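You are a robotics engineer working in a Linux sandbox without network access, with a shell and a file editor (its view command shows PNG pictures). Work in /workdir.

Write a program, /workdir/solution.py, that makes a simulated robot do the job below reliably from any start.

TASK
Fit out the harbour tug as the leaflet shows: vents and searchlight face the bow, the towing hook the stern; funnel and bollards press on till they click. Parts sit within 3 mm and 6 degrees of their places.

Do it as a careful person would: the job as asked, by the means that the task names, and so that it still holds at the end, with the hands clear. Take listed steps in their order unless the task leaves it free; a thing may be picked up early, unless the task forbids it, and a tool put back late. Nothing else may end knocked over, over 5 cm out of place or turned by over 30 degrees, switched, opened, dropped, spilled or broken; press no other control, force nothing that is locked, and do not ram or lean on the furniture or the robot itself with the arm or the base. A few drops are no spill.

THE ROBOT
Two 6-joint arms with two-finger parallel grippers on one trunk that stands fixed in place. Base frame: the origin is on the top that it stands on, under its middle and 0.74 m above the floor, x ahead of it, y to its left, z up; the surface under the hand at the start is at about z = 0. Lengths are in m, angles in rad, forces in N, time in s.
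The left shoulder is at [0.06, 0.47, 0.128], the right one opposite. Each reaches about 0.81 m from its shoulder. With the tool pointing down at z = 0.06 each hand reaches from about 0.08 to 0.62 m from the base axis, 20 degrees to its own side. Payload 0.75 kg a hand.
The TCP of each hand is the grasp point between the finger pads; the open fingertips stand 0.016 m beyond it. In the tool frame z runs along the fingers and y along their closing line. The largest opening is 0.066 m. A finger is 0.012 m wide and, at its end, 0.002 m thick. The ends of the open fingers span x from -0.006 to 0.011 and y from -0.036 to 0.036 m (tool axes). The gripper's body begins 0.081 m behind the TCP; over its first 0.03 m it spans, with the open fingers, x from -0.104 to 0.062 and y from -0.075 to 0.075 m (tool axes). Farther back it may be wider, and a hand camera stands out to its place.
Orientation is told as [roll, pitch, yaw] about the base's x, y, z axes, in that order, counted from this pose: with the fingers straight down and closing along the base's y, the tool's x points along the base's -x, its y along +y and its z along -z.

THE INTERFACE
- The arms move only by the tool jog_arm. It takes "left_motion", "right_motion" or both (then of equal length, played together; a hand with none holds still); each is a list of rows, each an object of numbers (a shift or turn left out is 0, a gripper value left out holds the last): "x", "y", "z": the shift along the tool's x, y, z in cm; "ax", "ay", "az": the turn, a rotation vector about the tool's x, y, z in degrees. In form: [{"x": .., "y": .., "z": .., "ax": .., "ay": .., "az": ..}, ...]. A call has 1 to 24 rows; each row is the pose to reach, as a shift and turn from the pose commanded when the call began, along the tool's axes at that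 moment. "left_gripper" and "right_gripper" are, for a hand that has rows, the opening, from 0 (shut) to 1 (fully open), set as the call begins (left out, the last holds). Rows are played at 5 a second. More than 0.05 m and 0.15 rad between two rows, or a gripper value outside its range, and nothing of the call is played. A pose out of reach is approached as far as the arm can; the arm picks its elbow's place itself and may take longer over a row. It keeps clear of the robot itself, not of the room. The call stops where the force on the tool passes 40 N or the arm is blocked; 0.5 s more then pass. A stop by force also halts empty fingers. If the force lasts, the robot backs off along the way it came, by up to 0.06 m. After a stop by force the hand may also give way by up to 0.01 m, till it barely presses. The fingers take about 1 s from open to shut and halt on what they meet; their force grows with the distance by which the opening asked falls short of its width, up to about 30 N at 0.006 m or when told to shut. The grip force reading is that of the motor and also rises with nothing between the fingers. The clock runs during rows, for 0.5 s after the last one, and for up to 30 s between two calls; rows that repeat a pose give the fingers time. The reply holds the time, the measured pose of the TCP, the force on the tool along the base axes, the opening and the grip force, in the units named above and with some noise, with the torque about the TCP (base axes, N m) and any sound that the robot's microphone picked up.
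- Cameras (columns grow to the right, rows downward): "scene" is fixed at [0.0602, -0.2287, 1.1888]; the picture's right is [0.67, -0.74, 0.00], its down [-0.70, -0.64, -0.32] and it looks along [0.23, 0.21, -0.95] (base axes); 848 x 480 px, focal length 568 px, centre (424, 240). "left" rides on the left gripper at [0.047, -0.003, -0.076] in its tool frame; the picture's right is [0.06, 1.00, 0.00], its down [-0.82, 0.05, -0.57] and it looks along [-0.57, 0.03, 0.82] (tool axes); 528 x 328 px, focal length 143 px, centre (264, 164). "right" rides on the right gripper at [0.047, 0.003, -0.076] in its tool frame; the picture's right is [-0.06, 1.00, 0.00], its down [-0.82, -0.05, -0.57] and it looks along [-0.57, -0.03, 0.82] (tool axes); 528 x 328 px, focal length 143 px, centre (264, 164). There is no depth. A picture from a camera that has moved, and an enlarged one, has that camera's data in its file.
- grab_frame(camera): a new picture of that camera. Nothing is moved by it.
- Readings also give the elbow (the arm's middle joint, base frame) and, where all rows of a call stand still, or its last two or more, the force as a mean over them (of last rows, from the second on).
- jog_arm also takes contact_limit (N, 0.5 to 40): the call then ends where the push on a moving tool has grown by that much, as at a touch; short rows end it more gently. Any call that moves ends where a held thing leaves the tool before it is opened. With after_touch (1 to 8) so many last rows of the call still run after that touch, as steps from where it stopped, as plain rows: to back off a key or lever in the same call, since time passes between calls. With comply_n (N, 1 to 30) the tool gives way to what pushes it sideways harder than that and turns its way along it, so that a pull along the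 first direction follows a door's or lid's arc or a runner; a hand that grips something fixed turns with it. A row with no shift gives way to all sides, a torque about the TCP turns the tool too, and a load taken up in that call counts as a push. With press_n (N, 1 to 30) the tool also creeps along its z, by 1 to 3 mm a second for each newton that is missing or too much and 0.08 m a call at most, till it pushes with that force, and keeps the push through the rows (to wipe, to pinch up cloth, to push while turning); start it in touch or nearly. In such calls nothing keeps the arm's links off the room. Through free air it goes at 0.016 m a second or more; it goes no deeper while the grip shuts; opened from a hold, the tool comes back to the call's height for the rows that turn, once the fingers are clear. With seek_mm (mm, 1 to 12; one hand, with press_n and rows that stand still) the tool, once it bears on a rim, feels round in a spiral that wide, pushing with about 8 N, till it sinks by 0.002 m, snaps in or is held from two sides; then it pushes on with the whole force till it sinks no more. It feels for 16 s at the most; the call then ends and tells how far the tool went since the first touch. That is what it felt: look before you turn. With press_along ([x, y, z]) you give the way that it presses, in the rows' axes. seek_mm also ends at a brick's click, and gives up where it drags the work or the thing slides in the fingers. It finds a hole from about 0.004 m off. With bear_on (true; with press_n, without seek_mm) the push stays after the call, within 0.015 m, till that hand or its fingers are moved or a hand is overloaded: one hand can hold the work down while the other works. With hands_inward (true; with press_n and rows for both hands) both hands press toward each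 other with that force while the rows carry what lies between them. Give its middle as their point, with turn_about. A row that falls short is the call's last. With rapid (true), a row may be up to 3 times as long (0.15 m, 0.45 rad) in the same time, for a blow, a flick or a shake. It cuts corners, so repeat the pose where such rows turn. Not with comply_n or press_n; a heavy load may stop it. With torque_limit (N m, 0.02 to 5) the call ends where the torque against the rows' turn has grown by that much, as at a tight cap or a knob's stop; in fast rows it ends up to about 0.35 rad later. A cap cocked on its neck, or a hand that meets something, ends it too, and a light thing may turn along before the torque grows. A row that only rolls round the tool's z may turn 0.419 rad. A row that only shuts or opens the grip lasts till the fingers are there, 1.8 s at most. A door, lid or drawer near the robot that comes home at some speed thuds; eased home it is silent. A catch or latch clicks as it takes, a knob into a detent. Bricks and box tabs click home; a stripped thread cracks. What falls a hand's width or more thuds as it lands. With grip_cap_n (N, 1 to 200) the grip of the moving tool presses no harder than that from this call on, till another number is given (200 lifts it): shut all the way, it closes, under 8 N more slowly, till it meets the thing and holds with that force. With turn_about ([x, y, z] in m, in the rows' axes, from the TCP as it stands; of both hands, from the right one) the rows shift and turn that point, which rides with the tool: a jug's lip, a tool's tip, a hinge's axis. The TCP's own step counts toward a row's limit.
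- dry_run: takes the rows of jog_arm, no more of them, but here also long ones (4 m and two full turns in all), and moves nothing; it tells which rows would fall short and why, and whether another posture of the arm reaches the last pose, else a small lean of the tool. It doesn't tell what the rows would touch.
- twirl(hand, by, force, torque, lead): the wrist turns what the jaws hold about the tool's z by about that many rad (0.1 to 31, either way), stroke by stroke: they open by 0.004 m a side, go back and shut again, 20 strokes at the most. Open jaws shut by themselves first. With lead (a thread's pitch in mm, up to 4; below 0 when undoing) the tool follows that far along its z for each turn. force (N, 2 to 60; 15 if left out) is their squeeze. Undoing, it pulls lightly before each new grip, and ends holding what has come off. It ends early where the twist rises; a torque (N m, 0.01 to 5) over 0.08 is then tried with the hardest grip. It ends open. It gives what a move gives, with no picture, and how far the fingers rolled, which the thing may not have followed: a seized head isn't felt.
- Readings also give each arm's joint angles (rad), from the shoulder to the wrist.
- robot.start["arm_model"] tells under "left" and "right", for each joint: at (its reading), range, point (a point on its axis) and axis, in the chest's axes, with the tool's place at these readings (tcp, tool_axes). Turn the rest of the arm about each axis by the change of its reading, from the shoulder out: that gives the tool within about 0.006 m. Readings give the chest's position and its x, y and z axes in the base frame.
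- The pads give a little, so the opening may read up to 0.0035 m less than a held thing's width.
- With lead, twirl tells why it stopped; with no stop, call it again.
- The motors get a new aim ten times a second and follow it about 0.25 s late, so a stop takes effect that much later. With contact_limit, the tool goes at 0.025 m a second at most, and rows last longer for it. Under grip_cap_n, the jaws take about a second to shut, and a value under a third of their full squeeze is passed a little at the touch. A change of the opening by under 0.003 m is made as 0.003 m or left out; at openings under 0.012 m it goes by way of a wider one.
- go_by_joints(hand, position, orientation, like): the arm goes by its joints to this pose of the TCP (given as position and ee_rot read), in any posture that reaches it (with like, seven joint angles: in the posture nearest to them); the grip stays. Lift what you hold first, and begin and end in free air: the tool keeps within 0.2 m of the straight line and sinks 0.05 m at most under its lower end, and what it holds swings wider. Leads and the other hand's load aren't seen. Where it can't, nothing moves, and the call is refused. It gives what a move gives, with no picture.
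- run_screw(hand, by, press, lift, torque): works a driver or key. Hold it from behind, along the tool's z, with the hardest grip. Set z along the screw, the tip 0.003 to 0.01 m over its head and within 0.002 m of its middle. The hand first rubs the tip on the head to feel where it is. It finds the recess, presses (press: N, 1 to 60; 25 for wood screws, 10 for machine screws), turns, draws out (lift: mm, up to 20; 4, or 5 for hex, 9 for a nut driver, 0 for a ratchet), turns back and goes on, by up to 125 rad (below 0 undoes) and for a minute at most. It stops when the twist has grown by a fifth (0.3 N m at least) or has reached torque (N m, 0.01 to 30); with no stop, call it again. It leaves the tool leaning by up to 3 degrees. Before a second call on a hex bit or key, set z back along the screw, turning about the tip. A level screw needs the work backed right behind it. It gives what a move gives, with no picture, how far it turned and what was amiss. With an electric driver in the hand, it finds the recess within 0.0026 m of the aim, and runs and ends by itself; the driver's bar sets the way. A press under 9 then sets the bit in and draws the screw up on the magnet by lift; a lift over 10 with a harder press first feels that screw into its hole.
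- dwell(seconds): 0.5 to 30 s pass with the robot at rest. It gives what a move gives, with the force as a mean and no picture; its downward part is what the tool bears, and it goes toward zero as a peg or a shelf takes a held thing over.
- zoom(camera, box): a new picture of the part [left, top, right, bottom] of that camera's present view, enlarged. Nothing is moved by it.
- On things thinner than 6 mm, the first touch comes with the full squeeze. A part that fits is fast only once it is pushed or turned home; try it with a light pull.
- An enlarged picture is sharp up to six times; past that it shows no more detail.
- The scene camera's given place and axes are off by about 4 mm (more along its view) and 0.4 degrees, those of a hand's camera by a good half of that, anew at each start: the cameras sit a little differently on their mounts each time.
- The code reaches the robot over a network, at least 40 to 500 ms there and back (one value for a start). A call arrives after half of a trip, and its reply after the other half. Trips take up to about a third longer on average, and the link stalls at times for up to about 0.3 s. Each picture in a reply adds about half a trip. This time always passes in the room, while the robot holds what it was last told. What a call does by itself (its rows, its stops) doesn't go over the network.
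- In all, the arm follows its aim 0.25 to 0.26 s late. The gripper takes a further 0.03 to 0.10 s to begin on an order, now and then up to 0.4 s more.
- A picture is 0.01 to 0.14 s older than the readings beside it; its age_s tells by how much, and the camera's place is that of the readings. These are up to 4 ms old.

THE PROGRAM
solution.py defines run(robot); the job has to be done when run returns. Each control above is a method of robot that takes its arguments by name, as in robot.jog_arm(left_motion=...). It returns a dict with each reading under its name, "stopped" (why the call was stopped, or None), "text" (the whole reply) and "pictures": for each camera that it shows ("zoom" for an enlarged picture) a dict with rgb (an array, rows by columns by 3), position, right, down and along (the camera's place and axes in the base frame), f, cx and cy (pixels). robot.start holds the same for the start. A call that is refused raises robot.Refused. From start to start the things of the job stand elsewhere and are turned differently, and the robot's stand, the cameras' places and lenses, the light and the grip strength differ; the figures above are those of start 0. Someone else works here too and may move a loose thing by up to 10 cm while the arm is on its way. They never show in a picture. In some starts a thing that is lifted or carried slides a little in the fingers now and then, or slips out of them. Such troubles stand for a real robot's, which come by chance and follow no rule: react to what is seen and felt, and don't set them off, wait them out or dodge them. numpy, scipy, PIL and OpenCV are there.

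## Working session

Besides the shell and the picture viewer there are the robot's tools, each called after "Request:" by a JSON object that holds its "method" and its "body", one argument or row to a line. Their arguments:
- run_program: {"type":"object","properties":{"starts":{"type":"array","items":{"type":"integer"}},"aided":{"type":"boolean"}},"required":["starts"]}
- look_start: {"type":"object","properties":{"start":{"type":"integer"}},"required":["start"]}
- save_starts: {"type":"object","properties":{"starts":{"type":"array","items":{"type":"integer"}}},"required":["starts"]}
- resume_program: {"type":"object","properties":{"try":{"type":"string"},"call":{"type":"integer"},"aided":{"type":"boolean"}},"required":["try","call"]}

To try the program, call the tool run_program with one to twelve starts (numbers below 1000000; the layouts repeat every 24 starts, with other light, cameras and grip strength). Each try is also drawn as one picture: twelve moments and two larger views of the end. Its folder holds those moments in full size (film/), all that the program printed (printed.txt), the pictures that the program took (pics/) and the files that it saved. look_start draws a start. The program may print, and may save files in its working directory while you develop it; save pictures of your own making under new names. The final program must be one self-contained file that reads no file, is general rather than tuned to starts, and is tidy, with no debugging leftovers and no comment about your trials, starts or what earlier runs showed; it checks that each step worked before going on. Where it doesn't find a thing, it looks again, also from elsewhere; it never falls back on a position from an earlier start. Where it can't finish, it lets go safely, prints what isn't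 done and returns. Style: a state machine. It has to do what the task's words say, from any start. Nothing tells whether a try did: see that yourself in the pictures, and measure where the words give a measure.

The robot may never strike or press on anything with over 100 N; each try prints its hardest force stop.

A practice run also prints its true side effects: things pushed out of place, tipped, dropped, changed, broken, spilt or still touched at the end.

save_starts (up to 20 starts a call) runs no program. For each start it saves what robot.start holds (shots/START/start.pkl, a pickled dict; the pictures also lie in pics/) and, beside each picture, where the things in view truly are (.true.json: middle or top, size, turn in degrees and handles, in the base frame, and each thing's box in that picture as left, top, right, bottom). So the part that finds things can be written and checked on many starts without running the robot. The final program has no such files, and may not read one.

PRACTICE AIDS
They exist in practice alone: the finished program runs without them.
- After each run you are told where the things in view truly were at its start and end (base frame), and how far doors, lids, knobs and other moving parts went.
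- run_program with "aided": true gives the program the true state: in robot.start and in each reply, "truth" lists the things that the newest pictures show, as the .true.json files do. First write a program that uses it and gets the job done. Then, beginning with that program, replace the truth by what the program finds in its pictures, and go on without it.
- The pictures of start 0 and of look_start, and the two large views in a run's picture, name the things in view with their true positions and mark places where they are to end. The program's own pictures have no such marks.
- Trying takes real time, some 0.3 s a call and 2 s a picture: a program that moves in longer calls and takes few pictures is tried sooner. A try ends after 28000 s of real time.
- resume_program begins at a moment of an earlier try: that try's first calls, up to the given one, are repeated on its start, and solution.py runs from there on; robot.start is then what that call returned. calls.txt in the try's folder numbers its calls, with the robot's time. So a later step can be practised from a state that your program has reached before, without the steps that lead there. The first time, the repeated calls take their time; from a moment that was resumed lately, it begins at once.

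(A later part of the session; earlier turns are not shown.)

```bash
cd /workdir; cat src/l_job.py
```

```text
# ---------------------------------------------------------------- the job


class Job:
    """The state machine: each state does one step, checks it, and gives the next state."""

    MOST_TRIES, MOST_PRESSES, MOST_SEARCHES, MOST_TROUBLES = 16, 3, 4, 40
    BUILT_OVER = (2, 3, 7, 8)

    def __init__(self, robot):
        self.rig = Rig(robot, self.hear)
        self.site = Site(self.rig)
        self.arms = list(self.rig.arms.values())
        self.slot = self.move = self.thing = self.arm = self.seat = self.hunch = None
        self.most_fitted = self.tries = self.misses = self.searches = self.troubles = self.repeats = self.pecks = 0
        self.upset = self.quitting = False
        self.stations, self.fits, self.last_seen = [], [], None

    def hear(self, snapped):
        """Notes that the clicking part nearest to a hand has snapped home, or has popped off again."""
        def distance(slot):
            return min(gap(arm.pose(), self.site.place_of(slot))[0] for arm in self.arms)
        if self.site.hull_start is not None:
            slot = min((slot for slot in self.site.slots if slot.kind.clicks), key=distance)
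            slot.clicked, slot.reviewed = snapped, False

    def wake(self):
        for arm in self.arms:
            arm.take_up()
        for arm in self.arms:
            park(self.site, arm)
        return self.find_hull

    def find_hull(self):
        """Looks for the hull from above, or else with the hands' cameras."""
        site = self.site
        if site.find_hull(self.rig.shoot("scene")):
            return self.measure
        for arm in self.arms:
            travel(site, arm, arm.chain.solve(tool_at([0.33, arm.chain.base[1, 3] / 4, 0.3], 0))[0])
            if site.find_hull(self.rig.shoot(arm.side)):
                return self.measure
        return self.give_up

    def measure(self):
        """Finds the leaflet's stand, and how the arms' readings are off."""
        site = self.site
        for arm in self.arms:
            park(site, arm)
        shot = self.rig.shoot("scene")
        site.find_leaflet(shot)
        site.learn_from_hull(self.rig.shoot("scene", apply(site.hull(), HULL.box), 0.03))
        for arm in self.arms:
            calibrate(site, arm)
            park(site, arm)
        site.find_leaflet(shot)
        self.last_seen = site.hull()[:3, 3]
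        return self.survey

    def survey(self):
        """Looks over the whole table from above."""
        site = self.site
        for arm in self.arms:
            park(site, arm)
        site.unseen = table_points(site)
        scan(site, "scene", self.upset)
        return self.inspect

    def inspect(self):
        """Takes a hand's camera to one part that is unsure, or to one place that has been hidden."""
        site = self.site
        unsure = [thing for thing in site.loose() if not thing.sure and len(thing.eyes) < 3]
        if unsure:
            thing = min(unsure, key=lambda thing: min(np.linalg.norm(thing.middle() - arm.pose()[:3, 3]) for arm in self.arms))
            arm = look_at(site, thing.skin(), 0.19 + 0.05 * bool(site.missing()), [thing], thing.eyes)
            thing.eyes.append(self.rig.eye(arm.side if arm else "scene")[:3, 3])
        elif site.missing() and len(site.unseen):
            near = np.linalg.norm(site.unseen[:, None] - site.unseen, axis=2) < 0.07
            best = np.argmax(near.sum(1) / (0.3 + np.linalg.norm(site.unseen - self.last_seen, axis=1)) ** 4)
            arm = look_at(site, site.unseen[near[best]], 0.25)
            site.unseen = site.unseen[np.linalg.norm(site.unseen - site.unseen[best], axis=1) > 0.03]
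        else:
            return self.choose
        if arm:
            scan(site, arm.side, self.upset)
        return self.inspect

    def look_about(self):
        """Looks for a part near the hand, when it isn't where it was thought to be."""
        site, thing = self.site, self.thing
        if thing in site.things:
            site.things.remove(thing)
        self.last_seen = thing.middle()
        self.stations = deck_stations(site, self.last_seen, 0.16) if self.last_seen[2] > 0.07 else []
        scan(site, self.arm.side, self.upset)
        return self.search_deck

    def search_deck(self):
        """Looks for missing parts on one stretch of the deck."""
        site = self.site
        if not site.missing():
            return self.inspect
        if not self.stations:
            return self.survey
        points = self.stations.pop(0)
        arm = look_at(site, points, 0.2, [slot.thing for slot in site.fitted()], slant=0.25 * self.searches)
        if arm:
            site.learn_from_hull(self.rig.zoom(arm.side, *CLEAR_OF_FINGERS))
            take_stock_aboard(site, self.rig.shoot(arm.side, points, 0.02))
        return self.search_deck

    def choose(self):
        """Turns to the next slot, once the parts that it would cover have had a second look."""
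        site, self.thing, self.move = self.site, None, None
        slot = next((slot for slot in site.slots if not slot.thing), None)
        due = [done for done in site.fitted() if not done.reviewed
               and (not slot or done.step < slot.step and (done.step in self.BUILT_OVER or done.wants_click()))]
        if self.quitting or not slot and not due:
            return self.finish
        self.slot = due[0] if due else slot
        if due:
            return self.review
        if slot.kind in site.missing() and self.searches < self.MOST_SEARCHES:
            self.searches, self.upset = self.searches + 1, True
            self.stations = deck_stations(site, self.last_seen, 1.0)
            return self.search_deck
        self.tries = 1 if len(site.fitted()) > self.most_fitted else self.tries + 1
        self.most_fitted = max(self.most_fitted, len(site.fitted()))
        return self.plan_move if site.loose(slot.kind) and self.tries <= self.MOST_TRIES else self.give_up

    def plan_move(self):
        """Plans the next move: one that keeps a later part within reach, or else one for the slot."""
        site, kind, move = self.site, self.slot.kind, None
        for thing in site.loose() if self.slot.step > 2 else ():
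            if not move and not thing.vetted and thing.kind is not kind:
                move = forestall(site, thing)
                thing.vetted = not move or self.tries > 5
        if not move:
            self.misses += 1
            move, cost, self.slot = plan(site, kind)
            for thing in site.loose(kind) if cost > 3 * EASY_COST else ():
                other = make_room(site, thing) or (None if move else fetch(site, thing))
                if other:
                    move = other
                    break
            if not move or move.take.cost > HARD_COST and self.misses % 3 or self.misses % 4 == 0:
                things = [move.thing] if move else site.loose(kind)
                move = next(filter(None, (shove_aside(site, thing) for thing in things if not thing.aboard())), move)
        if not move:
            for thing in site.loose(kind):
                thing.sure, thing.eyes = thing.aboard(), []
            return self.inspect
        self.move, self.thing, self.arm, self.repeats, self.hunch = move, move.thing, move.arm, 0, None
        return self.shove if isinstance(move, Shove) else self.approach

    def shove(self):
        """Slides a part that the fingers can't get round to a freer place."""
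        site, thing, arm, take = self.site, self.thing, self.arm, self.move.take
        go_above(site, take, take.empty, take.opening)
        before = thing.middle()
        if look_again(site, self.rig.shoot(arm.side, thing.corners(), 0.03), thing):
            if np.linalg.norm(thing.middle() - before) > 5 * MM:
                return self.choose
            self.upset = True
            for shift in [0.01 * unit(take.empty), 0 * UP] + take.loaded:
                go(arm, shifted(take.tool, shift), 0.008)
        return self.look_about

    def approach(self):
        """Takes the hand near the part, and has a last look at how that lies."""
        site, thing, move, planned = self.site, self.thing, self.move, self.move.take
        go_above(site, planned, planned.empty, planned.opening)
        held, room = inverse(thing.pose) @ planned.tool, Room(site.solids([thing]))
        tight = room.for_hand(planned.tool[None], planned.opening)[0]
        if not look_again(site, self.rig.shoot(self.arm.side, thing.corners(), 0.03), thing):
            return self.look_about
        tool, room = thing.pose @ held, Room(site.solids([thing]))
        take = Stance(room, thing.kind, thing.pose).best_access(self.arm, tool[None], [planned.grip], move.width)
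        self.repeats += 1
        if not take or take.cost > planned.cost + EASY_COST or self.repeats > 3:
            shift, turn = gap(tool, planned.tool)
            if shift > 4 * MM or turn > 5 * DEG or room.for_hand(planned.tool[None], planned.opening)[0] < tight - 3 * MM:
                return self.choose
            planned.tool = shifted(planned.tool, apply(tool, PAD[:3, 3]) - apply(planned.tool, PAD[:3, 3]))
            return self.pick
        shift, turn = gap(shifted(take.tool, take.empty), shifted(planned.tool, planned.empty))
        move.take = take
        return self.approach if shift > 0.012 or turn > 0.15 else self.pick

    def pick(self):
        thing, arm, take = self.thing, self.arm, self.move.take
        go(arm, shifted(take.tool, take.empty))
        if not grasp(take, thing, self.move.width):
            self.upset = True
            arm.shunned.append(take.tool)
            arm.set_fingers(take.opening)
            go(arm, shifted(take.tool, take.empty))
            return self.look_about
        thing.holder, arm.load, self.repeats = arm, thing, 0
        for shift in take.loaded:
            go(arm, shifted(take.tool, shift))
        return self.carry

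    def carry(self):
        """Takes the part to just over its target, or over the open table if it sits badly in the fingers."""
        move, arm = self.move, self.arm
        self.repeats += 1
        leave = self.repeats < 5 and move.target.access_with(arm, self.thing.grip, move.width)
        if not leave or leave.cost > move.leave.cost + 2 * EASY_COST:
            move.target, leave = place_for_load(self.site, arm, move.width) or way_back(self.site, move)
        move.leave = leave
        go_above(self.site, leave, leave.loaded[-1])
        return self.align

    def align(self):
        """Looks at how the part sits in the fingers, and at where it is to go."""
        site, move, arm, thing = self.site, self.move, self.arm, self.thing
        if is_empty(arm, move.width):
            raise Trouble("the part is gone from the fingers")
        study_grip(site, arm)
        shift, turn = gap(move.leave.grip, thing.grip)
        if (shift > 4 * MM or turn > 6 * DEG) and self.repeats < 6:
            return self.carry
        self.seat = move.leave.tool @ move.leave.grip
        if move.target.seated:
            self.seat = study_ground(site, arm, self.slot) @ inverse(move.target.pose) @ self.seat
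            self.hunch, self.pecks = (self.hunch, self.pecks) if self.hunch else (Hunch(), 0)
            return self.insert
        take_stock(site, self.rig.shoot(arm.side, apply(self.seat, thing.model.box), 0.04))
        room, leave = Room(site.solids()), move.leave
        if min(room.for_load(self.seat[None], thing.model), room.for_hand(leave.tool[None], leave.opening)) < LEAST_ROOM:
            self.repeats = max(self.repeats, 5)
            return self.carry if self.repeats < 8 else self.set_down
        return self.set_down

    def set_down(self):
        thing, arm = self.thing, self.arm
        tool = self.seat @ inverse(thing.grip)
        go(arm, shifted(tool, 0.008 * UP))
        bear_down(arm, shifted(tool, -MM * UP), 1.0, 0.006)
        thing.pose, thing.cov = self.seat, level_doubt(self.seat, 3, 0.5, 0.4, 4)
        thing.moves, thing.vetted, thing.holder = thing.moves + 1, True, None
        self.let_go(0.0)
        return self.choose

    def insert(self):
        """Makes one try at the seat; after a miss the grip is looked at anew."""
        site, thing, arm, slot = self.site, self.thing, self.arm, self.slot
        self.pecks += 1
        if try_seat(site, arm, slot, self.seat, self.hunch, 5.0 if thing.kind.clicks else 5.0 + min(2 * self.tries, 8)):
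            site.fit_into(slot, thing)
            self.fits = []
            self.let_go(1.5)
            return self.verify
        study_grip(site, arm)
        shift, turn = gap(self.move.leave.grip, thing.grip)
        if self.pecks % 6 and shift < 4 * MM and turn < 6 * DEG:
            return self.insert
        go(arm, shifted(arm.pose(), 0.02 * UP))
        arm.take_up()
        if self.pecks >= 12 + 2 * min(self.tries, 4):
            arm.shunned.append(self.move.leave.tool)
            self.repeats = 5
        return self.carry

    def let_go(self, force):
        """Centres the part, opens the fingers while it bears on its seat with a force, and draws the hand away."""
        arm, leave = self.arm, self.move.leave
        nudge = np.clip(1.5 * (self.seat - arm.pose() @ self.thing.grip)[:3, 3], -MM, MM) * [1, 1, 0]
        arm.load, self.misses = None, 0
        arm.slide(shifted(arm.pose(), nudge), push=-force * UP)
        here = arm.pose()
        arm.set_fingers(leave.opening)
        if gap(here, arm.pose())[0] > 1.5 * MM:
            ease_to(arm, here, (1.0, 1.0, 1.0), 2)
        go(arm, shifted(here, leave.empty))

    def review(self):
        """Goes for a second look at a fitted part, from a side that shows its height."""
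        site, thing = self.site, self.slot.thing
        self.thing, self.slot.reviewed, thing.eyes, self.fits = thing, True, [], []
        if not seen_aslant(site, self.arm, thing):
            self.arm = look_at(site, thing.skin(), 0.18, [thing], slant=0.7) or self.arm
        return self.verify

    def verify(self):
        """Looks whether the part sits in its place, and again from elsewhere if it doesn't seem to."""
        site, thing, slot = self.site, self.thing, self.slot
        if self.fits:
            self.arm = look_at(site, thing.skin(), 0.17, [thing], thing.eyes, 0.6) or self.arm
        self.seat = study_ground(site, self.arm, slot)
        shot = self.rig.shoot(self.arm.side, apply(self.seat, thing.model.box), 0.014)
        fit, seated = study_seated(site, shot, thing, self.seat)
        thing.eyes.append(shot.pose()[:3, 3])
        self.fits.append(fit)
        if not seated:
            if len(self.fits) == 1 and self.move and not borne_out(fit):
                return self.feel
            return self.verify if len(self.fits) < 3 else self.mend
        play = np.clip((inverse(self.seat) @ fit.pose)[:3, 3], -MM, MM) * [0.6, 0.6, 0]
        thing.pose, self.searches = site.place_of(slot) @ frame(play), 0
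        return self.press if slot.wants_click() and slot.presses < self.MOST_PRESSES else self.choose

    def feel(self):
        """Shuts the fingers that have just let go of a part, in case it has stayed on one of them."""
        thing, arm = self.thing, self.arm
        arm.set_fingers(0.0)
        if is_empty(arm, self.move.width):
            arm.set_fingers(self.move.leave.opening)
            return self.verify
        self.slot.clear()
        thing.slot, thing.holder, arm.load, self.repeats = None, arm, thing, 0
        return self.carry

    def mend(self):
        """Decides what is to be done about a part that isn't in its place."""
        thing, slot, fit = self.thing, self.slot, max(self.fits, key=lambda fit: fit.support)
        if borne_out(fit) and on_its_stud(thing.kind, self.seat, fit.pose) and slot.presses < 2:
            return self.press
        slot.clear()
        thing.slot, self.upset = None, True
        if not borne_out(fit):
            return self.look_about
        thing.pose, thing.cov = fit.pose, level_doubt(fit.pose, 1, 1, 2, 2)
        return self.choose

    def press(self):
        """Presses a part home with the shut fingertips."""
        site, thing, slot = self.site, self.thing, self.slot
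        slot.presses, thing.eyes, self.fits, self.move = slot.presses + 1, [], [], None
        access = way_to_press(site, thing)
        if access:
            self.arm = arm = access.arm
            go_above(site, access, access.empty, 0.0)
            top = apply(study_ground(site, arm, slot), thing.kind.crown)
            tool = shifted(access.tool, top - apply(thing.pose, thing.kind.crown))
            ease_to(arm, shifted(tool, (thing.kind.entry + 3 * MM) * UP), (0.8, 0.8, 1.5), 3)
            bear_down(arm, tool, 4.0)
            press_home(arm, slot, 28 + 2 * slot.presses if thing.kind.clicks else 20)
            go(arm, shifted(tool, 0.01 * UP))
            go(arm, shifted(tool, access.empty))
            arm.set_fingers(FULL_OPENING / 2)
            if slot.wants_click():
                arm.shunned.append(access.tool)
        return self.verify

    def recover(self):
        """Gets the arms going again after a step went wrong."""
        site, arm, thing = self.site, self.arm, self.thing
        self.troubles += 1
        self.quitting |= self.troubles > self.MOST_TROUBLES
        if self.troubles > self.MOST_TROUBLES + 6:
            return self.report
        if arm and arm.load:
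            self.rig.call("dwell", seconds=1.0)
            if is_empty(arm, self.move.width):
                thing.pose, thing.holder, arm.load = arm.pose() @ thing.grip, None, None
                return self.find_dropped
        for one in self.arms:
            if one.adrift:
                back_off(site, one)
        if arm and arm.load:
            arm.shunned.append(self.move.leave.tool)
            self.repeats = max(self.repeats, 5 * self.quitting)
            return self.carry
        if self.quitting:
            return self.finish
        if self.last_seen is None:
            return self.find_hull if site.hull_start is None else self.measure
        if thing and thing.slot:
            return self.verify
        if self.move:
            self.move.arm.shunned.append(self.move.take.tool)
        return self.inspect

    def find_dropped(self):
        """Frees the hand from which a part has slipped; over its seat, the part may have fallen into place."""
        thing, arm, slot = self.thing, self.arm, self.slot
        self.upset = True
        self.site.things.remove(thing)
        for one in self.arms:
            back_off(self.site, one)
        arm.set_fingers(FULL_OPENING)
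        if not self.move.target.seated or np.linalg.norm((thing.pose - self.move.target.pose)[:2, 3]) > 0.01:
            return self.look_about
        self.site.things.append(thing)
        self.site.fit_into(slot, thing)
        self.fits, self.move = [], None
        return self.verify

    def give_up(self):
        self.quitting = True
        return self.finish

    def finish(self):
        for arm in self.arms:
            park(self.site, arm)
        return self.report

    def report(self):
        undone = [slot.kind.name + (" (no click was heard)" if slot.thing else "")
                  for slot in self.site.slots if not slot.thing or slot.wants_click()]
        print("Not fitted: " + ", ".join(undone) if undone else "The tug is fitted out.")


def run(robot):
    job = Job(robot)
    state = job.wake
    while state:
        try:
            state = state()
        except (Trouble, ValueError, IndexError, cv2.error):
            state = job.recover
```

```bash
cd /workdir; cat src/j_plan.py
```

```text
# ---------------------------------------------------------------- choosing grasps

LEAST_ROOM = -1.5 * MM
SPARE_OPENINGS = np.array([14, 9, 5.5]) * MM
PAD = frame([PAD_MIDDLE * MM, 0, 12 * MM])
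# Where room is short the hand may stand askew to a part, which then turns in line with the pads as they close.
SKEW_ANGLES = np.array([(roll, twist) for roll in (0, 11, -11, 22, -22) for twist in (0, 20, -20)]) * DEG
SKEWS = PAD @ frames(np.zeros(3), spin(0, SKEW_ANGLES[:, 0]) @ spin(2, SKEW_ANGLES[:, 1])) @ inverse(PAD)
SKEW_COSTS = np.abs(SKEW_ANGLES) @ [9.0, 4.0]
STAGING_COST, EASY_COST, HARD_COST = 3.0, 3.0, 8.5


def strain(arm, tools):
    """How awkward tool poses are for an arm; infinite where it can't take them."""
    higher = tools.copy()
    higher[..., 2, 3] += 0.035
    slack = np.minimum(arm.chain.solve(tools)[1], arm.chain.solve(higher)[1])
    lean = np.arccos(np.clip(-tools[..., 2, 2], -1, 1))
    lowest = (tools[..., 2, :3] @ HAND_CORNERS.T).min(-1) + tools[..., 2, 3]
    reach = np.linalg.norm(tools[..., :2, 3] - arm.chain.base[:2, 3], axis=-1)
    cost = 0.6 * lean + 2 * lean ** 2 + 8 * np.maximum(0.25 - slack, 0) + 10 * np.maximum(reach - 0.56, 0)
    for failed in arm.shunned:
        near = np.linalg.norm(tools[..., :3, 3] - failed[:3, 3], axis=-1) < 0.025
        cost = cost + 2.5 * near * np.exp(8 * ((tools[..., :3, :3] * failed[:3, :3]).sum((-1, -2)) - 3))
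    return np.where((slack > 0.02) & (lean < 95 * DEG) & (lowest > 0.008), cost, np.inf)


def tightness(room):
    return (np.maximum(6 * MM - room, 0) / (3 * MM)) ** 2


def girth(model, T):
    """The opening at which the finger blades just clear a part that has the pose T in the tool frame."""
    x, y, z = apply(T, model.points).T / MM
    back = FINGERTIP - z
    between = (back > -1) & (back < 35) & (np.abs(x - PAD_MIDDLE + 0.08 * back) < 6 + 0.28 * back)
    return 2 * (np.abs(y) - 0.1 * np.maximum(back, 0))[between].max(initial=0) * MM


class Access:
    """How a hand gets at a part: the tool's pose, the opening, and shifts that lead away empty and loaded."""

    def __init__(self, arm, tool, grip, opening, empty, loaded, cost):
        self.arm, self.tool, self.grip, self.opening = arm, tool, grip, opening
        self.empty, self.loaded, self.cost = empty, loaded, cost


class Stance:
    """A pose in which a part is to be taken or left; it is seated if it fits into something there."""

    def __init__(self, room, kind, pose, seated=False, askew=False):
        self.room, self.kind, self.pose, self.seated, self.known = room, kind, pose, seated, {}
        self.skews, self.weight = len(SKEWS) if askew else 1, 1.5 if seated else 1.0

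    def own_room(self, tools, opening, pose=None):
        points = carried(inverse(self.pose if pose is None else pose) @ tools, hand_at(opening))
        return (self.kind.model.cover.distance(points, 0.02).reshape(len(tools), -1) - 0.5 * HAND_ROOM).min(1)

    def reachable(self, arm, tool, shifts):
        tools = frames(tool[:3, 3] + shifts, tool[:3, :3])
        postures, slack = arm.chain.solve(tools)
        return tools, np.where(slack > 0, self.room.for_links(arm, postures), -1)

    def leads_out(self, arm, tool, opening, load=None):
        """Whether the arm can rise into free air from a tool pose."""
        q = arm.chain.solve(tool)[0]
        return any(True for _ in Router(self.room, arm, [q], opening, load, 0.006).ways_up(q, 0.25))

    def way_empty(self, arm, tool, opening):
        """The least room on the way that frees the open hand, and its shift."""
        best = (LEAST_ROOM, None)
        for way in (-tool[:3, 2], UP, unit(UP - tool[:3, 2]))[:3 if tool[2, 2] > -0.99 else 1]:
            for length in (0.045, 0.03, 0.07, 0.1, 0.13):
                tools, links = self.reachable(arm, tool, np.outer(np.linspace(0, length, 9)[1:], way))
                own = self.own_room(tools, opening)
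                room = min(links.min(), self.room.for_hand(tools, opening).min(), own.min() + 3 * MM)
                if room <= best[0] and length < 0.04:
                    break
                if room > best[0] and own[-1] > 0.009 and self.leads_out(arm, tools[-1], opening):
                    best = (room, length * way)
                    break
            if best[0] > 5 * MM:
                break
        return best

    def way_loaded(self, arm, tool, grip, width):
        """The shifts that lift the part clear, sideways first if it lies under or hard by something."""
        sideways = [[reach * rot_z(turn)[:, 0] + 3 * MM * UP] for reach in (0.012, 0.025, 0.045)
                    for turn in np.arange(8) * np.pi / 4]
        held = tool @ grip
        start = self.room.for_load(held[None], self.kind.model, floor=False)[0]
        for first in [[]] + sideways * (not self.seated):
            corners = [0 * UP] + first + [sum(first) + (self.kind.entry * self.seated + 0.025) * UP]
            shifts = np.concatenate([np.linspace(a, b, 5)[1:] for a, b in zip(corners, corners[1:])])
            rooms = self.room.for_load(frames(held[:3, 3] + shifts, held[:3, :3]), self.kind.model, floor=False)
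            if not self.seated and (rooms < np.minimum(start - 0.5 * MM + 0.1 * np.linalg.norm(shifts, axis=1), 3 * MM)).any():
                continue
            tools, links = self.reachable(arm, tool, shifts)
            if min(links.min(), self.room.for_hand(tools, width).min()) > LEAST_ROOM and self.leads_out(
                    arm, tools[-1], width, (self.kind.model, grip)):
                return corners[1:]
        return None

    def access(self, arm, tool, grip, width):
        """The best way for a hand to get at the part from a tool pose, to hold it with a grip, or None."""
        least = max(girth(self.kind.model, inverse(tool) @ self.pose), width)
        if not arm.load and (least > FULL_OPENING - 4 * MM or self.own_room(np.eye(4)[None], width + 3.2 * MM, grip)[0] < 0):
            return None
        openings, best, loaded = np.unique(np.clip(least + SPARE_OPENINGS, 0.013, FULL_OPENING))[::-1], None, None
        for opening in openings:
            cost = (openings[0] - opening) / (8 * MM)
            room = self.room.for_hand(tool[None], opening)[0]
            if room < LEAST_ROOM or best and best.cost <= cost + tightness(room):
                continue
            on_the_way, empty = self.way_empty(arm, tool, opening)
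            loaded = loaded or empty is not None and self.way_loaded(arm, tool, grip, width)
            if loaded is None:
                return None
            cost += tightness(min(room, on_the_way)) + 1.5 * (len(loaded or ()) > 1)
            if empty is not None and (not best or cost < best.cost):
                best = Access(arm, tool, grip, opening, empty, loaded, cost)
        return best

    def best_access(self, arm, tools, grips, width, extras=0.0, bounds=None):
        """The best access from any of some tool poses, which have extra costs and are known to cost their bounds."""
        costs, best = strain(arm, tools) + extras, None
        bounds = costs if bounds is None else bounds
        for k in np.argsort(bounds)[:min(np.isfinite(bounds).sum(), 10)]:
            if best and best.cost <= bounds[k] + 0.3:
                break
            access = self.access(arm, tools[k], grips[k], width)
            if access:
                access.cost += costs[k]
                best = access if not best or access.cost < best.cost else best
        return best

    def access_with(self, arm, grip, width):
        """The best access for a part that is held already."""
        tools = self.pose @ self.kind.equals @ inverse(grip)
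        return self.best_access(arm, tools, [grip] * len(tools), width)

    def bounds(self, arm):
        """The least that each grasp can cost at each skew, by a rough check."""
        if arm not in self.known:
            tools = self.pose @ self.kind.grasps[:, None] @ SKEWS[:self.skews]
            costs = strain(arm, tools) + SKEW_COSTS[:self.skews]
            near = np.isfinite(costs)
            openings = np.broadcast_to(self.kind.widths[:, None], near.shape)[near] + SPARE_OPENINGS[-1]
            rooms = self.room.roughly_for_hand(tools[near], np.minimum(openings, FULL_OPENING))
            costs[near] += np.where(rooms > LEAST_ROOM, tightness(rooms), np.inf)
            self.known[arm] = costs
        return self.known[arm]

    def family_bounds(self, arm):
        """For each grasp that heads a family, the least that any grasp in it can cost."""
        bounds = np.full(len(self.kind.grasps), np.inf)
        np.minimum.at(bounds, self.kind.families, self.weight * self.bounds(arm).min(1))
        return bounds

    def family_access(self, arm, family):
        if (arm, family) not in self.known:
            members = self.kind.families == family
            grasps = self.kind.grasps[members]
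            self.known[arm, family] = self.best_access(
                arm, (self.pose @ grasps[:, None] @ SKEWS[:self.skews]).reshape(-1, 4, 4),
                np.repeat(np.linalg.inv(grasps), self.skews, 0), self.kind.widths[family],
                np.tile(SKEW_COSTS[:self.skews], len(grasps)), self.bounds(arm)[members].ravel())
        return self.known[arm, family]


class Move:
    """One pick and place with a grasp of a certain family."""

    def __init__(self, thing, target, family, take, leave):
        self.thing, self.target, self.take, self.leave = thing, target, take, leave
        self.arm, self.width = take.arm, thing.kind.widths[family]
        self.cost = thing.kind.costs[family] + take.cost + target.weight * leave.cost


def by_cost(arms, stances, most):
    """Arms and families of grasps, in the order of the least that they can cost at all of some stances."""
    bounds = np.array([sum(stance.family_bounds(arm) for stance in stances) + stances[0].kind.costs for arm in arms])
    for index in np.argsort(bounds, axis=None)[:min(most, np.isfinite(bounds).sum())]:
        yield bounds.flat[index], arms[index // bounds.shape[1]], index % bounds.shape[1]


def best_move(arms, thing, source, target, limit=np.inf):
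    """The cheapest move between two stances that costs less than the limit, or None."""
    best = None
    for bound, arm, family in by_cost(arms, (source, target), 80):
        if bound >= (best.cost - 0.3 if best else limit):
            break
        take = source.family_access(arm, family)
        leave = take and target.family_access(arm, family)
        move = leave and Move(thing, target, family, take, leave)
        if move and move.cost < (best.cost if best else limit):
            best = move
    return best


def workable(arms, stance, count):
    """Some arms and families of grasps that can get at a stance, with their costs, the cheapest first."""
    found = []
    for bound, arm, family in by_cost(arms, [stance], 120):
        if len(found) >= count and bound > min(entry[0] for entry in found) - 0.3:
            break
        access = stance.family_access(arm, family)
        if access:
            found.append((access.cost + stance.kind.costs[family], arm, family))
    return sorted(found, key=lambda entry: entry[0])[:count]


def least_cost(arms, stance):
    return min((cost for cost, _, _ in workable(arms, stance, 1)), default=np.inf)


def source_of(arms, room, thing):
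    """A part's stance where it is, with skewed grasps if no plain one is easy."""
    plain = Stance(room, thing.kind, thing.pose)
    return plain if least_cost(arms, plain) < EASY_COST else Stance(room, thing.kind, thing.pose, askew=True)


def free_places(site, thing, keep_clear):
    """Some places spread over the open table where a part could be left, and what speaks against each."""
    places = np.stack(np.meshgrid(np.arange(0.03, 0.53, 0.02), np.arange(-0.42, 0.43, 0.02), [0.0]), -1).reshape(-1, 3)
    hull, cover = site.hull()[:3, 3], Cover(site.solids([thing]) + list(keep_clear))
    places = places[(places[:, 0] < hull[0] + 0.05) | (np.abs(places[:, 1] - hull[1]) > 0.25)]
    radius = np.linalg.norm(thing.model.size[:2]) / 2
    spare = np.min([cover.distance(places + z * UP, radius + 0.08) for z in (0.012, 0.04, 0.07)], 0) - radius
    costs = np.where(spare > 0.012, 25 * (0.08 - spare) + np.linalg.norm(places - thing.middle(), axis=1), np.inf)
    reach = np.linalg.norm([places - arm.chain.base[:3, 3] for arm in site.rig.arms.values()], axis=2).min(0)
    costs += 30 * np.maximum(reach - 0.47, 0)
    found = []
    while len(found) < 10 and np.isfinite(costs.min()):
        found.append((costs.min(), places[costs.argmin()]))
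        costs[np.linalg.norm(places - found[-1][1], axis=1) < 0.09] = np.inf
    return found


def stages(site, thing, rest, stances, keep_clear):
    """Poses of a part in one rest on the open table, each with the least that moves to some stances can cost."""
    kind, places = thing.kind, free_places(site, thing, keep_clear)
    turns = spin(2, np.arange(12) * np.pi / 6 / (kind.turns if abs(rest[2, 2]) > 0.99 else 1))
    poses = np.array([frame(place, turn) @ rest for _, place in places for turn in turns]).reshape(-1, 4, 4)
    tools = rest @ kind.grasps
    clear = (tools[:, 2, 2] < 0.1) & (Room([]).roughly_for_hand(tools, kind.widths + SPARE_OPENINGS[-1]) > LEAST_ROOM)
    least = np.full((len(stances), len(poses)), np.inf)
    for arm in site.rig.arms.values():
        bounds = np.array([stance.family_bounds(arm) + kind.costs for stance in stances])[:, kind.families]
        useful = clear & np.isfinite(bounds).any(0)
        strains = strain(arm, poses[:, None] @ kind.grasps[useful])
        least = np.minimum(least, (bounds[:, None, useful] + strains).min(2, initial=np.inf))
    costs = least.sum(0) + np.repeat([cost for cost, _ in places], len(turns))
    return [(cost, pose) for cost, pose in zip(costs, poses) if cost < np.inf]


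def move_by_stages(site, thing, source, target, limit=np.inf, keep_clear=()):
    """The first of two moves that take a part to its target by way of the table, and their cost together."""
    kind, arms, best = thing.kind, list(site.rig.arms.values()), None
    rests = [rest for rest in kind.rests if rest[2, 2] > (-0.2 if thing.fallen() or kind.clicks else 0.9)]
    found = [entry for rest in rests for entry in stages(site, thing, rest, (source, target), keep_clear)]
    tried = []
    for bound, pose in sorted(found, key=lambda entry: entry[0]):
        if len(tried) > (5 if best else 15) or bound > limit + 0.5:
            break
        if sum(gap(pose, other)[0] < 0.03 for other in tried) < 3:
            tried.append(pose)
            second = best_move(arms, thing, Stance(target.room, kind, pose), target, limit)
            first = second and best_move(arms, thing, source, Stance(source.room, kind, pose), limit - second.cost)
            if first:
                best, limit = first, first.cost + second.cost
    return best, limit


def move_aside(site, thing, source, keep_clear=()):
    """A move that takes a part to a free place, as upright as it can be turned."""
    for rest in sorted(thing.kind.rests, key=lambda rest: -rest[2, 2]):
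        for _, pose in sorted(stages(site, thing, rest, [source], keep_clear), key=lambda entry: entry[0])[:24:4]:
            move = best_move(list(site.rig.arms.values()), thing, source, Stance(source.room, thing.kind, pose))
            if move:
                return move
    return None


def plan(site, kind):
    """The next move that brings a part of a kind toward a slot, what it costs to get there, and the slot."""
    arms, best = list(site.rig.arms.values()), (None, np.inf, None)
    sources = {thing: source_of(arms, Room(site.solids([thing])), thing) for thing in site.loose(kind)}
    room = Room(site.solids(list(sources)))
    targets = {slot: Stance(room, kind, site.place_of(slot), True) for slot in site.slots_for(kind)}
    pairs = [(thing, slot, (sources[thing], targets[slot])) for thing in sources for slot in targets]
    pairs.sort(key=lambda pair: min((bound for bound, _, _ in by_cost(arms, pair[2], 1)), default=np.inf))
    for thing, slot, (source, target) in pairs:
        move = best_move(arms, thing, source, target, best[1] - 0.3)
        best = (move, move.cost, slot) if move else best
    for thing, slot, (source, target) in pairs:
        staging = STAGING_COST * (1 + thing.moves)
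        if best[1] < staging + 4 * kind.clicks or best[0] and not best[0].target.seated:
            break
        move, cost = move_by_stages(site, thing, source, target, best[1] - staging)
        best = (move, cost + staging, slot) if move else best
    return best


def fetch(site, thing, keep_clear=()):
    """A move that takes a part to where it will be easy to fit from."""
    slot = site.slots_for(thing.kind)[-1]
    source = source_of(list(site.rig.arms.values()), Room(site.solids([thing])), thing)
    target = Stance(Room(site.solids([thing], slot)), thing.kind, site.place_of(slot), True)
    return move_by_stages(site, thing, source, target, np.inf, keep_clear)[0] or move_aside(site, thing, source, keep_clear)


def make_room(site, thing):
    """A move that takes away a loose part which keeps the hand from another, if that helps much."""
    arms, others = list(site.rig.arms.values()), [other for other in site.loose() if other is not thing]
    alone = source_of(arms, Room(site.solids(site.loose())), thing)
    now = least_cost(arms, source_of(arms, Room(site.solids([thing])), thing))
    for cost, arm, family in workable(arms, alone, 4):
        take = alone.family_access(arm, family)
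        tools = frames(take.tool[:3, 3] + np.linspace(0 * UP, take.empty, 6), take.tool[:3, :3])
        rooms = [Room(other.model.placed(other.pose)).for_hand(tools, take.opening, floor=False).min() for other in others]
        swept_out = [(solid, tool) for tool in tools[::5] for solid in HAND_BODY + finger_solids(take.opening)]
        for k in np.argsort(rooms) if cost < now - STAGING_COST else ():
            move = rooms[k] < 5 * MM and fetch(site, others[k], swept_out)
            if move and move.take.cost < now:
                return move
    return None


def forestall(site, thing):
    """A move that is needed now because the parts fitted meanwhile would keep the hand from a part, or None."""
    arms, slot = list(site.rig.arms.values()), site.slots_for(thing.kind)[-1]
    gone = [other for other in site.loose() if site.slots_for(other.kind)[-1].step < slot.step] + [thing]
    later = least_cost(arms, source_of(arms, Room(site.solids(gone, slot)), thing))
    if later < EASY_COST + 1:
        return None
    now = least_cost(arms, source_of(arms, Room(site.solids([thing])), thing))
    alone = least_cost(arms, source_of(arms, Room(site.solids(site.loose())), thing))
    move = alone < later - STAGING_COST and (make_room(site, thing) or now < later - 1 and fetch(site, thing))
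    if later > HARD_COST and (not move or move.take.cost > HARD_COST):
        return shove_aside(site, thing) or move or None
    return move or None


def place_for_load(site, arm, width):
    """A stance on the open table, and its access, in which the part can be left that an arm holds; or None."""
    thing, room = arm.load, Room(site.solids())
    places, hanging = free_places(site, thing, ()), frame(axes=DOWNWARD) @ thing.grip
    lowest = min(apply(hanging, thing.model.points)[:, 2].min(), -(FINGERTIP + 2) * MM)
    for rest in sorted(thing.kind.rests, key=lambda rest: -rest[2, 2]) + [shifted(hanging, -lowest * UP)]:
        poses = np.array([frame(place, turn) @ rest for _, place in places for turn in spin(2, np.arange(12) * np.pi / 6)])
        strains = strain(arm, poses[:, None] @ thing.kind.equals @ inverse(thing.grip)).min(1)
        costs = strains + np.repeat([cost for cost, _ in places], 12)
        for k in np.argsort(costs)[:min(8, (strains < 2 * EASY_COST).sum())]:
            stance = Stance(room, thing.kind, poses[k])
            access = stance.access_with(arm, thing.grip, width)
            if access:
                return stance, access
    return None


def way_back(site, move):
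    """A stance, and its access, in which a held part goes back to where it was taken from."""
    take, grip = move.take, move.thing.grip
    return (Stance(Room(site.solids()), move.thing.kind, take.tool @ grip),
            Access(take.arm, take.tool, grip, take.opening, take.empty, take.loaded, take.cost))


def pointing(tips, leans):
    """Tool poses that bring the shut fingertips to a point, in many turns at each of some leans."""
    turns = np.arange(12) * np.pi / 6
    axes = np.array([rot_z(turn) @ rot_y(lean) @ rot_z(twist - turn) @ DOWNWARD
                     for lean in leans for turn in (turns[:1] if lean == 0 else turns) for twist in turns])
    return frames(tips - axes @ [PAD_MIDDLE * MM, 0, FINGERTIP * MM], axes)


def rough_cost(room, arm, tools, opening=0.0):
    """Roughly what it costs to hold the empty hand at each of some tool poses."""
    costs = strain(arm, tools)
    near = np.isfinite(costs)
    rooms = room.roughly_for_hand(tools[near], np.full(near.sum(), opening))
    costs[near] += np.where(rooms > LEAST_ROOM, tightness(rooms), np.inf)
    return costs


def way_to_press(site, thing):
    """The best access for shut fingers to the top of a part that stands in its seat, or None."""
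    top = apply(thing.pose, thing.kind.crown)
    tools, stance, found = pointing(top, (0, 0.12, 0.25)), Stance(Room(site.solids([thing])), thing.kind, thing.pose), []
    for arm in site.rig.arms.values():
        costs = rough_cost(stance.room, arm, tools) + np.linalg.norm(top - arm.chain.base[:3, 3]) * 4
        for k in np.argsort(costs)[:min(6, np.isfinite(costs).sum())]:
            room, empty = stance.way_empty(arm, shifted(tools[k], 6 * MM * UP), 0.0)
            if empty is not None:
                found.append(Access(arm, tools[k], None, 0.0, empty, None, costs[k] + tightness(room)))
    return min(found, key=lambda access: access.cost, default=None)


class Shove:
    """A slide of a part along the table by shut fingers, which follow the loaded shifts of their access."""

    def __init__(self, thing, take):
        self.thing, self.take, self.arm = thing, take, take.arm


def shoves(site, thing, room):
    """The slides for which a part has room, each with how freely a hand can come down on where it ends."""
    least = min(room.for_load(thing.pose[None], thing.model, floor=False)[0] - MM, 3 * MM)
    for way in spin(2, np.arange(16) * np.pi / 8)[:, :, 0]:
        slides = np.outer(np.arange(1, 11) * 0.01, way)
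        free = room.for_load(frames(thing.pose[:3, 3] + slides, thing.pose[:3, :3]), thing.model, floor=False) > least
        for slide in slides[np.cumprod(free & on_table(thing.middle() + 1.5 * slides)) > 0][3::3]:
            tools = pointing((thing.middle() + slide) * [1, 1, 0] + 0.008 * UP, (0, 0.3))
            costs = np.min([rough_cost(room, arm, tools, 0.05) for arm in site.rig.arms.values()], 0)
            yield slide, np.exp(-costs / EASY_COST).mean()


def shove_aside(site, thing):
    """A shove that takes a part to where it should be easier to get hold of, or None."""
    room, points, found = Room(site.solids([thing])), apply(thing.pose, thing.model.points), []
    low = points[points[:, 2] < 0.028]
    for slide, freedom in shoves(site, thing, room):
        way, middle = unit(slide), low.mean(0) * [1, 1, 0]
        tools = pointing(middle + (((low - middle) @ way).min() - 0.011) * way + 6 * MM * UP, (0, 0.25, 0.5, 0.75))
        for arm in site.rig.arms.values() if freedom > 0 else ():
            costs = rough_cost(room, arm, tools) - np.log(freedom) * 2 - 1.5 * tools[:, :3, 2] @ way
            for k in np.argsort(costs)[:min(6, np.isfinite(costs).sum())]:
                path = frames(tools[k, :3, 3] + np.linspace(0, slide + 5 * MM * way, 6), tools[k, :3, :3])
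                found.append((costs[k] + rough_cost(room, arm, path).max(), arm, path))
    stance = Stance(room, thing.kind, thing.pose)
    for cost, arm, path in sorted((entry for entry in found if entry[0] < np.inf), key=lambda entry: entry[0])[:40]:
        slide = path[-1, :3, 3] - path[0, :3, 3]
        if room.for_hand(path, 0.0).min() > LEAST_ROOM and stance.own_room(path[:1], 0.0)[0] > 2 * MM:
            first = stance.way_empty(arm, path[0], 0.0)[1]
            last = Stance(room, thing.kind, shifted(thing.pose, slide)).way_empty(arm, path[-1], 0.0)[1]
            if first is not None and last is not None:
                back = slide - 4 * MM * unit(slide)
                return Shove(thing, Access(arm, path[0], None, 0.0, first, [slide, back, back + last], cost))
    return None
```

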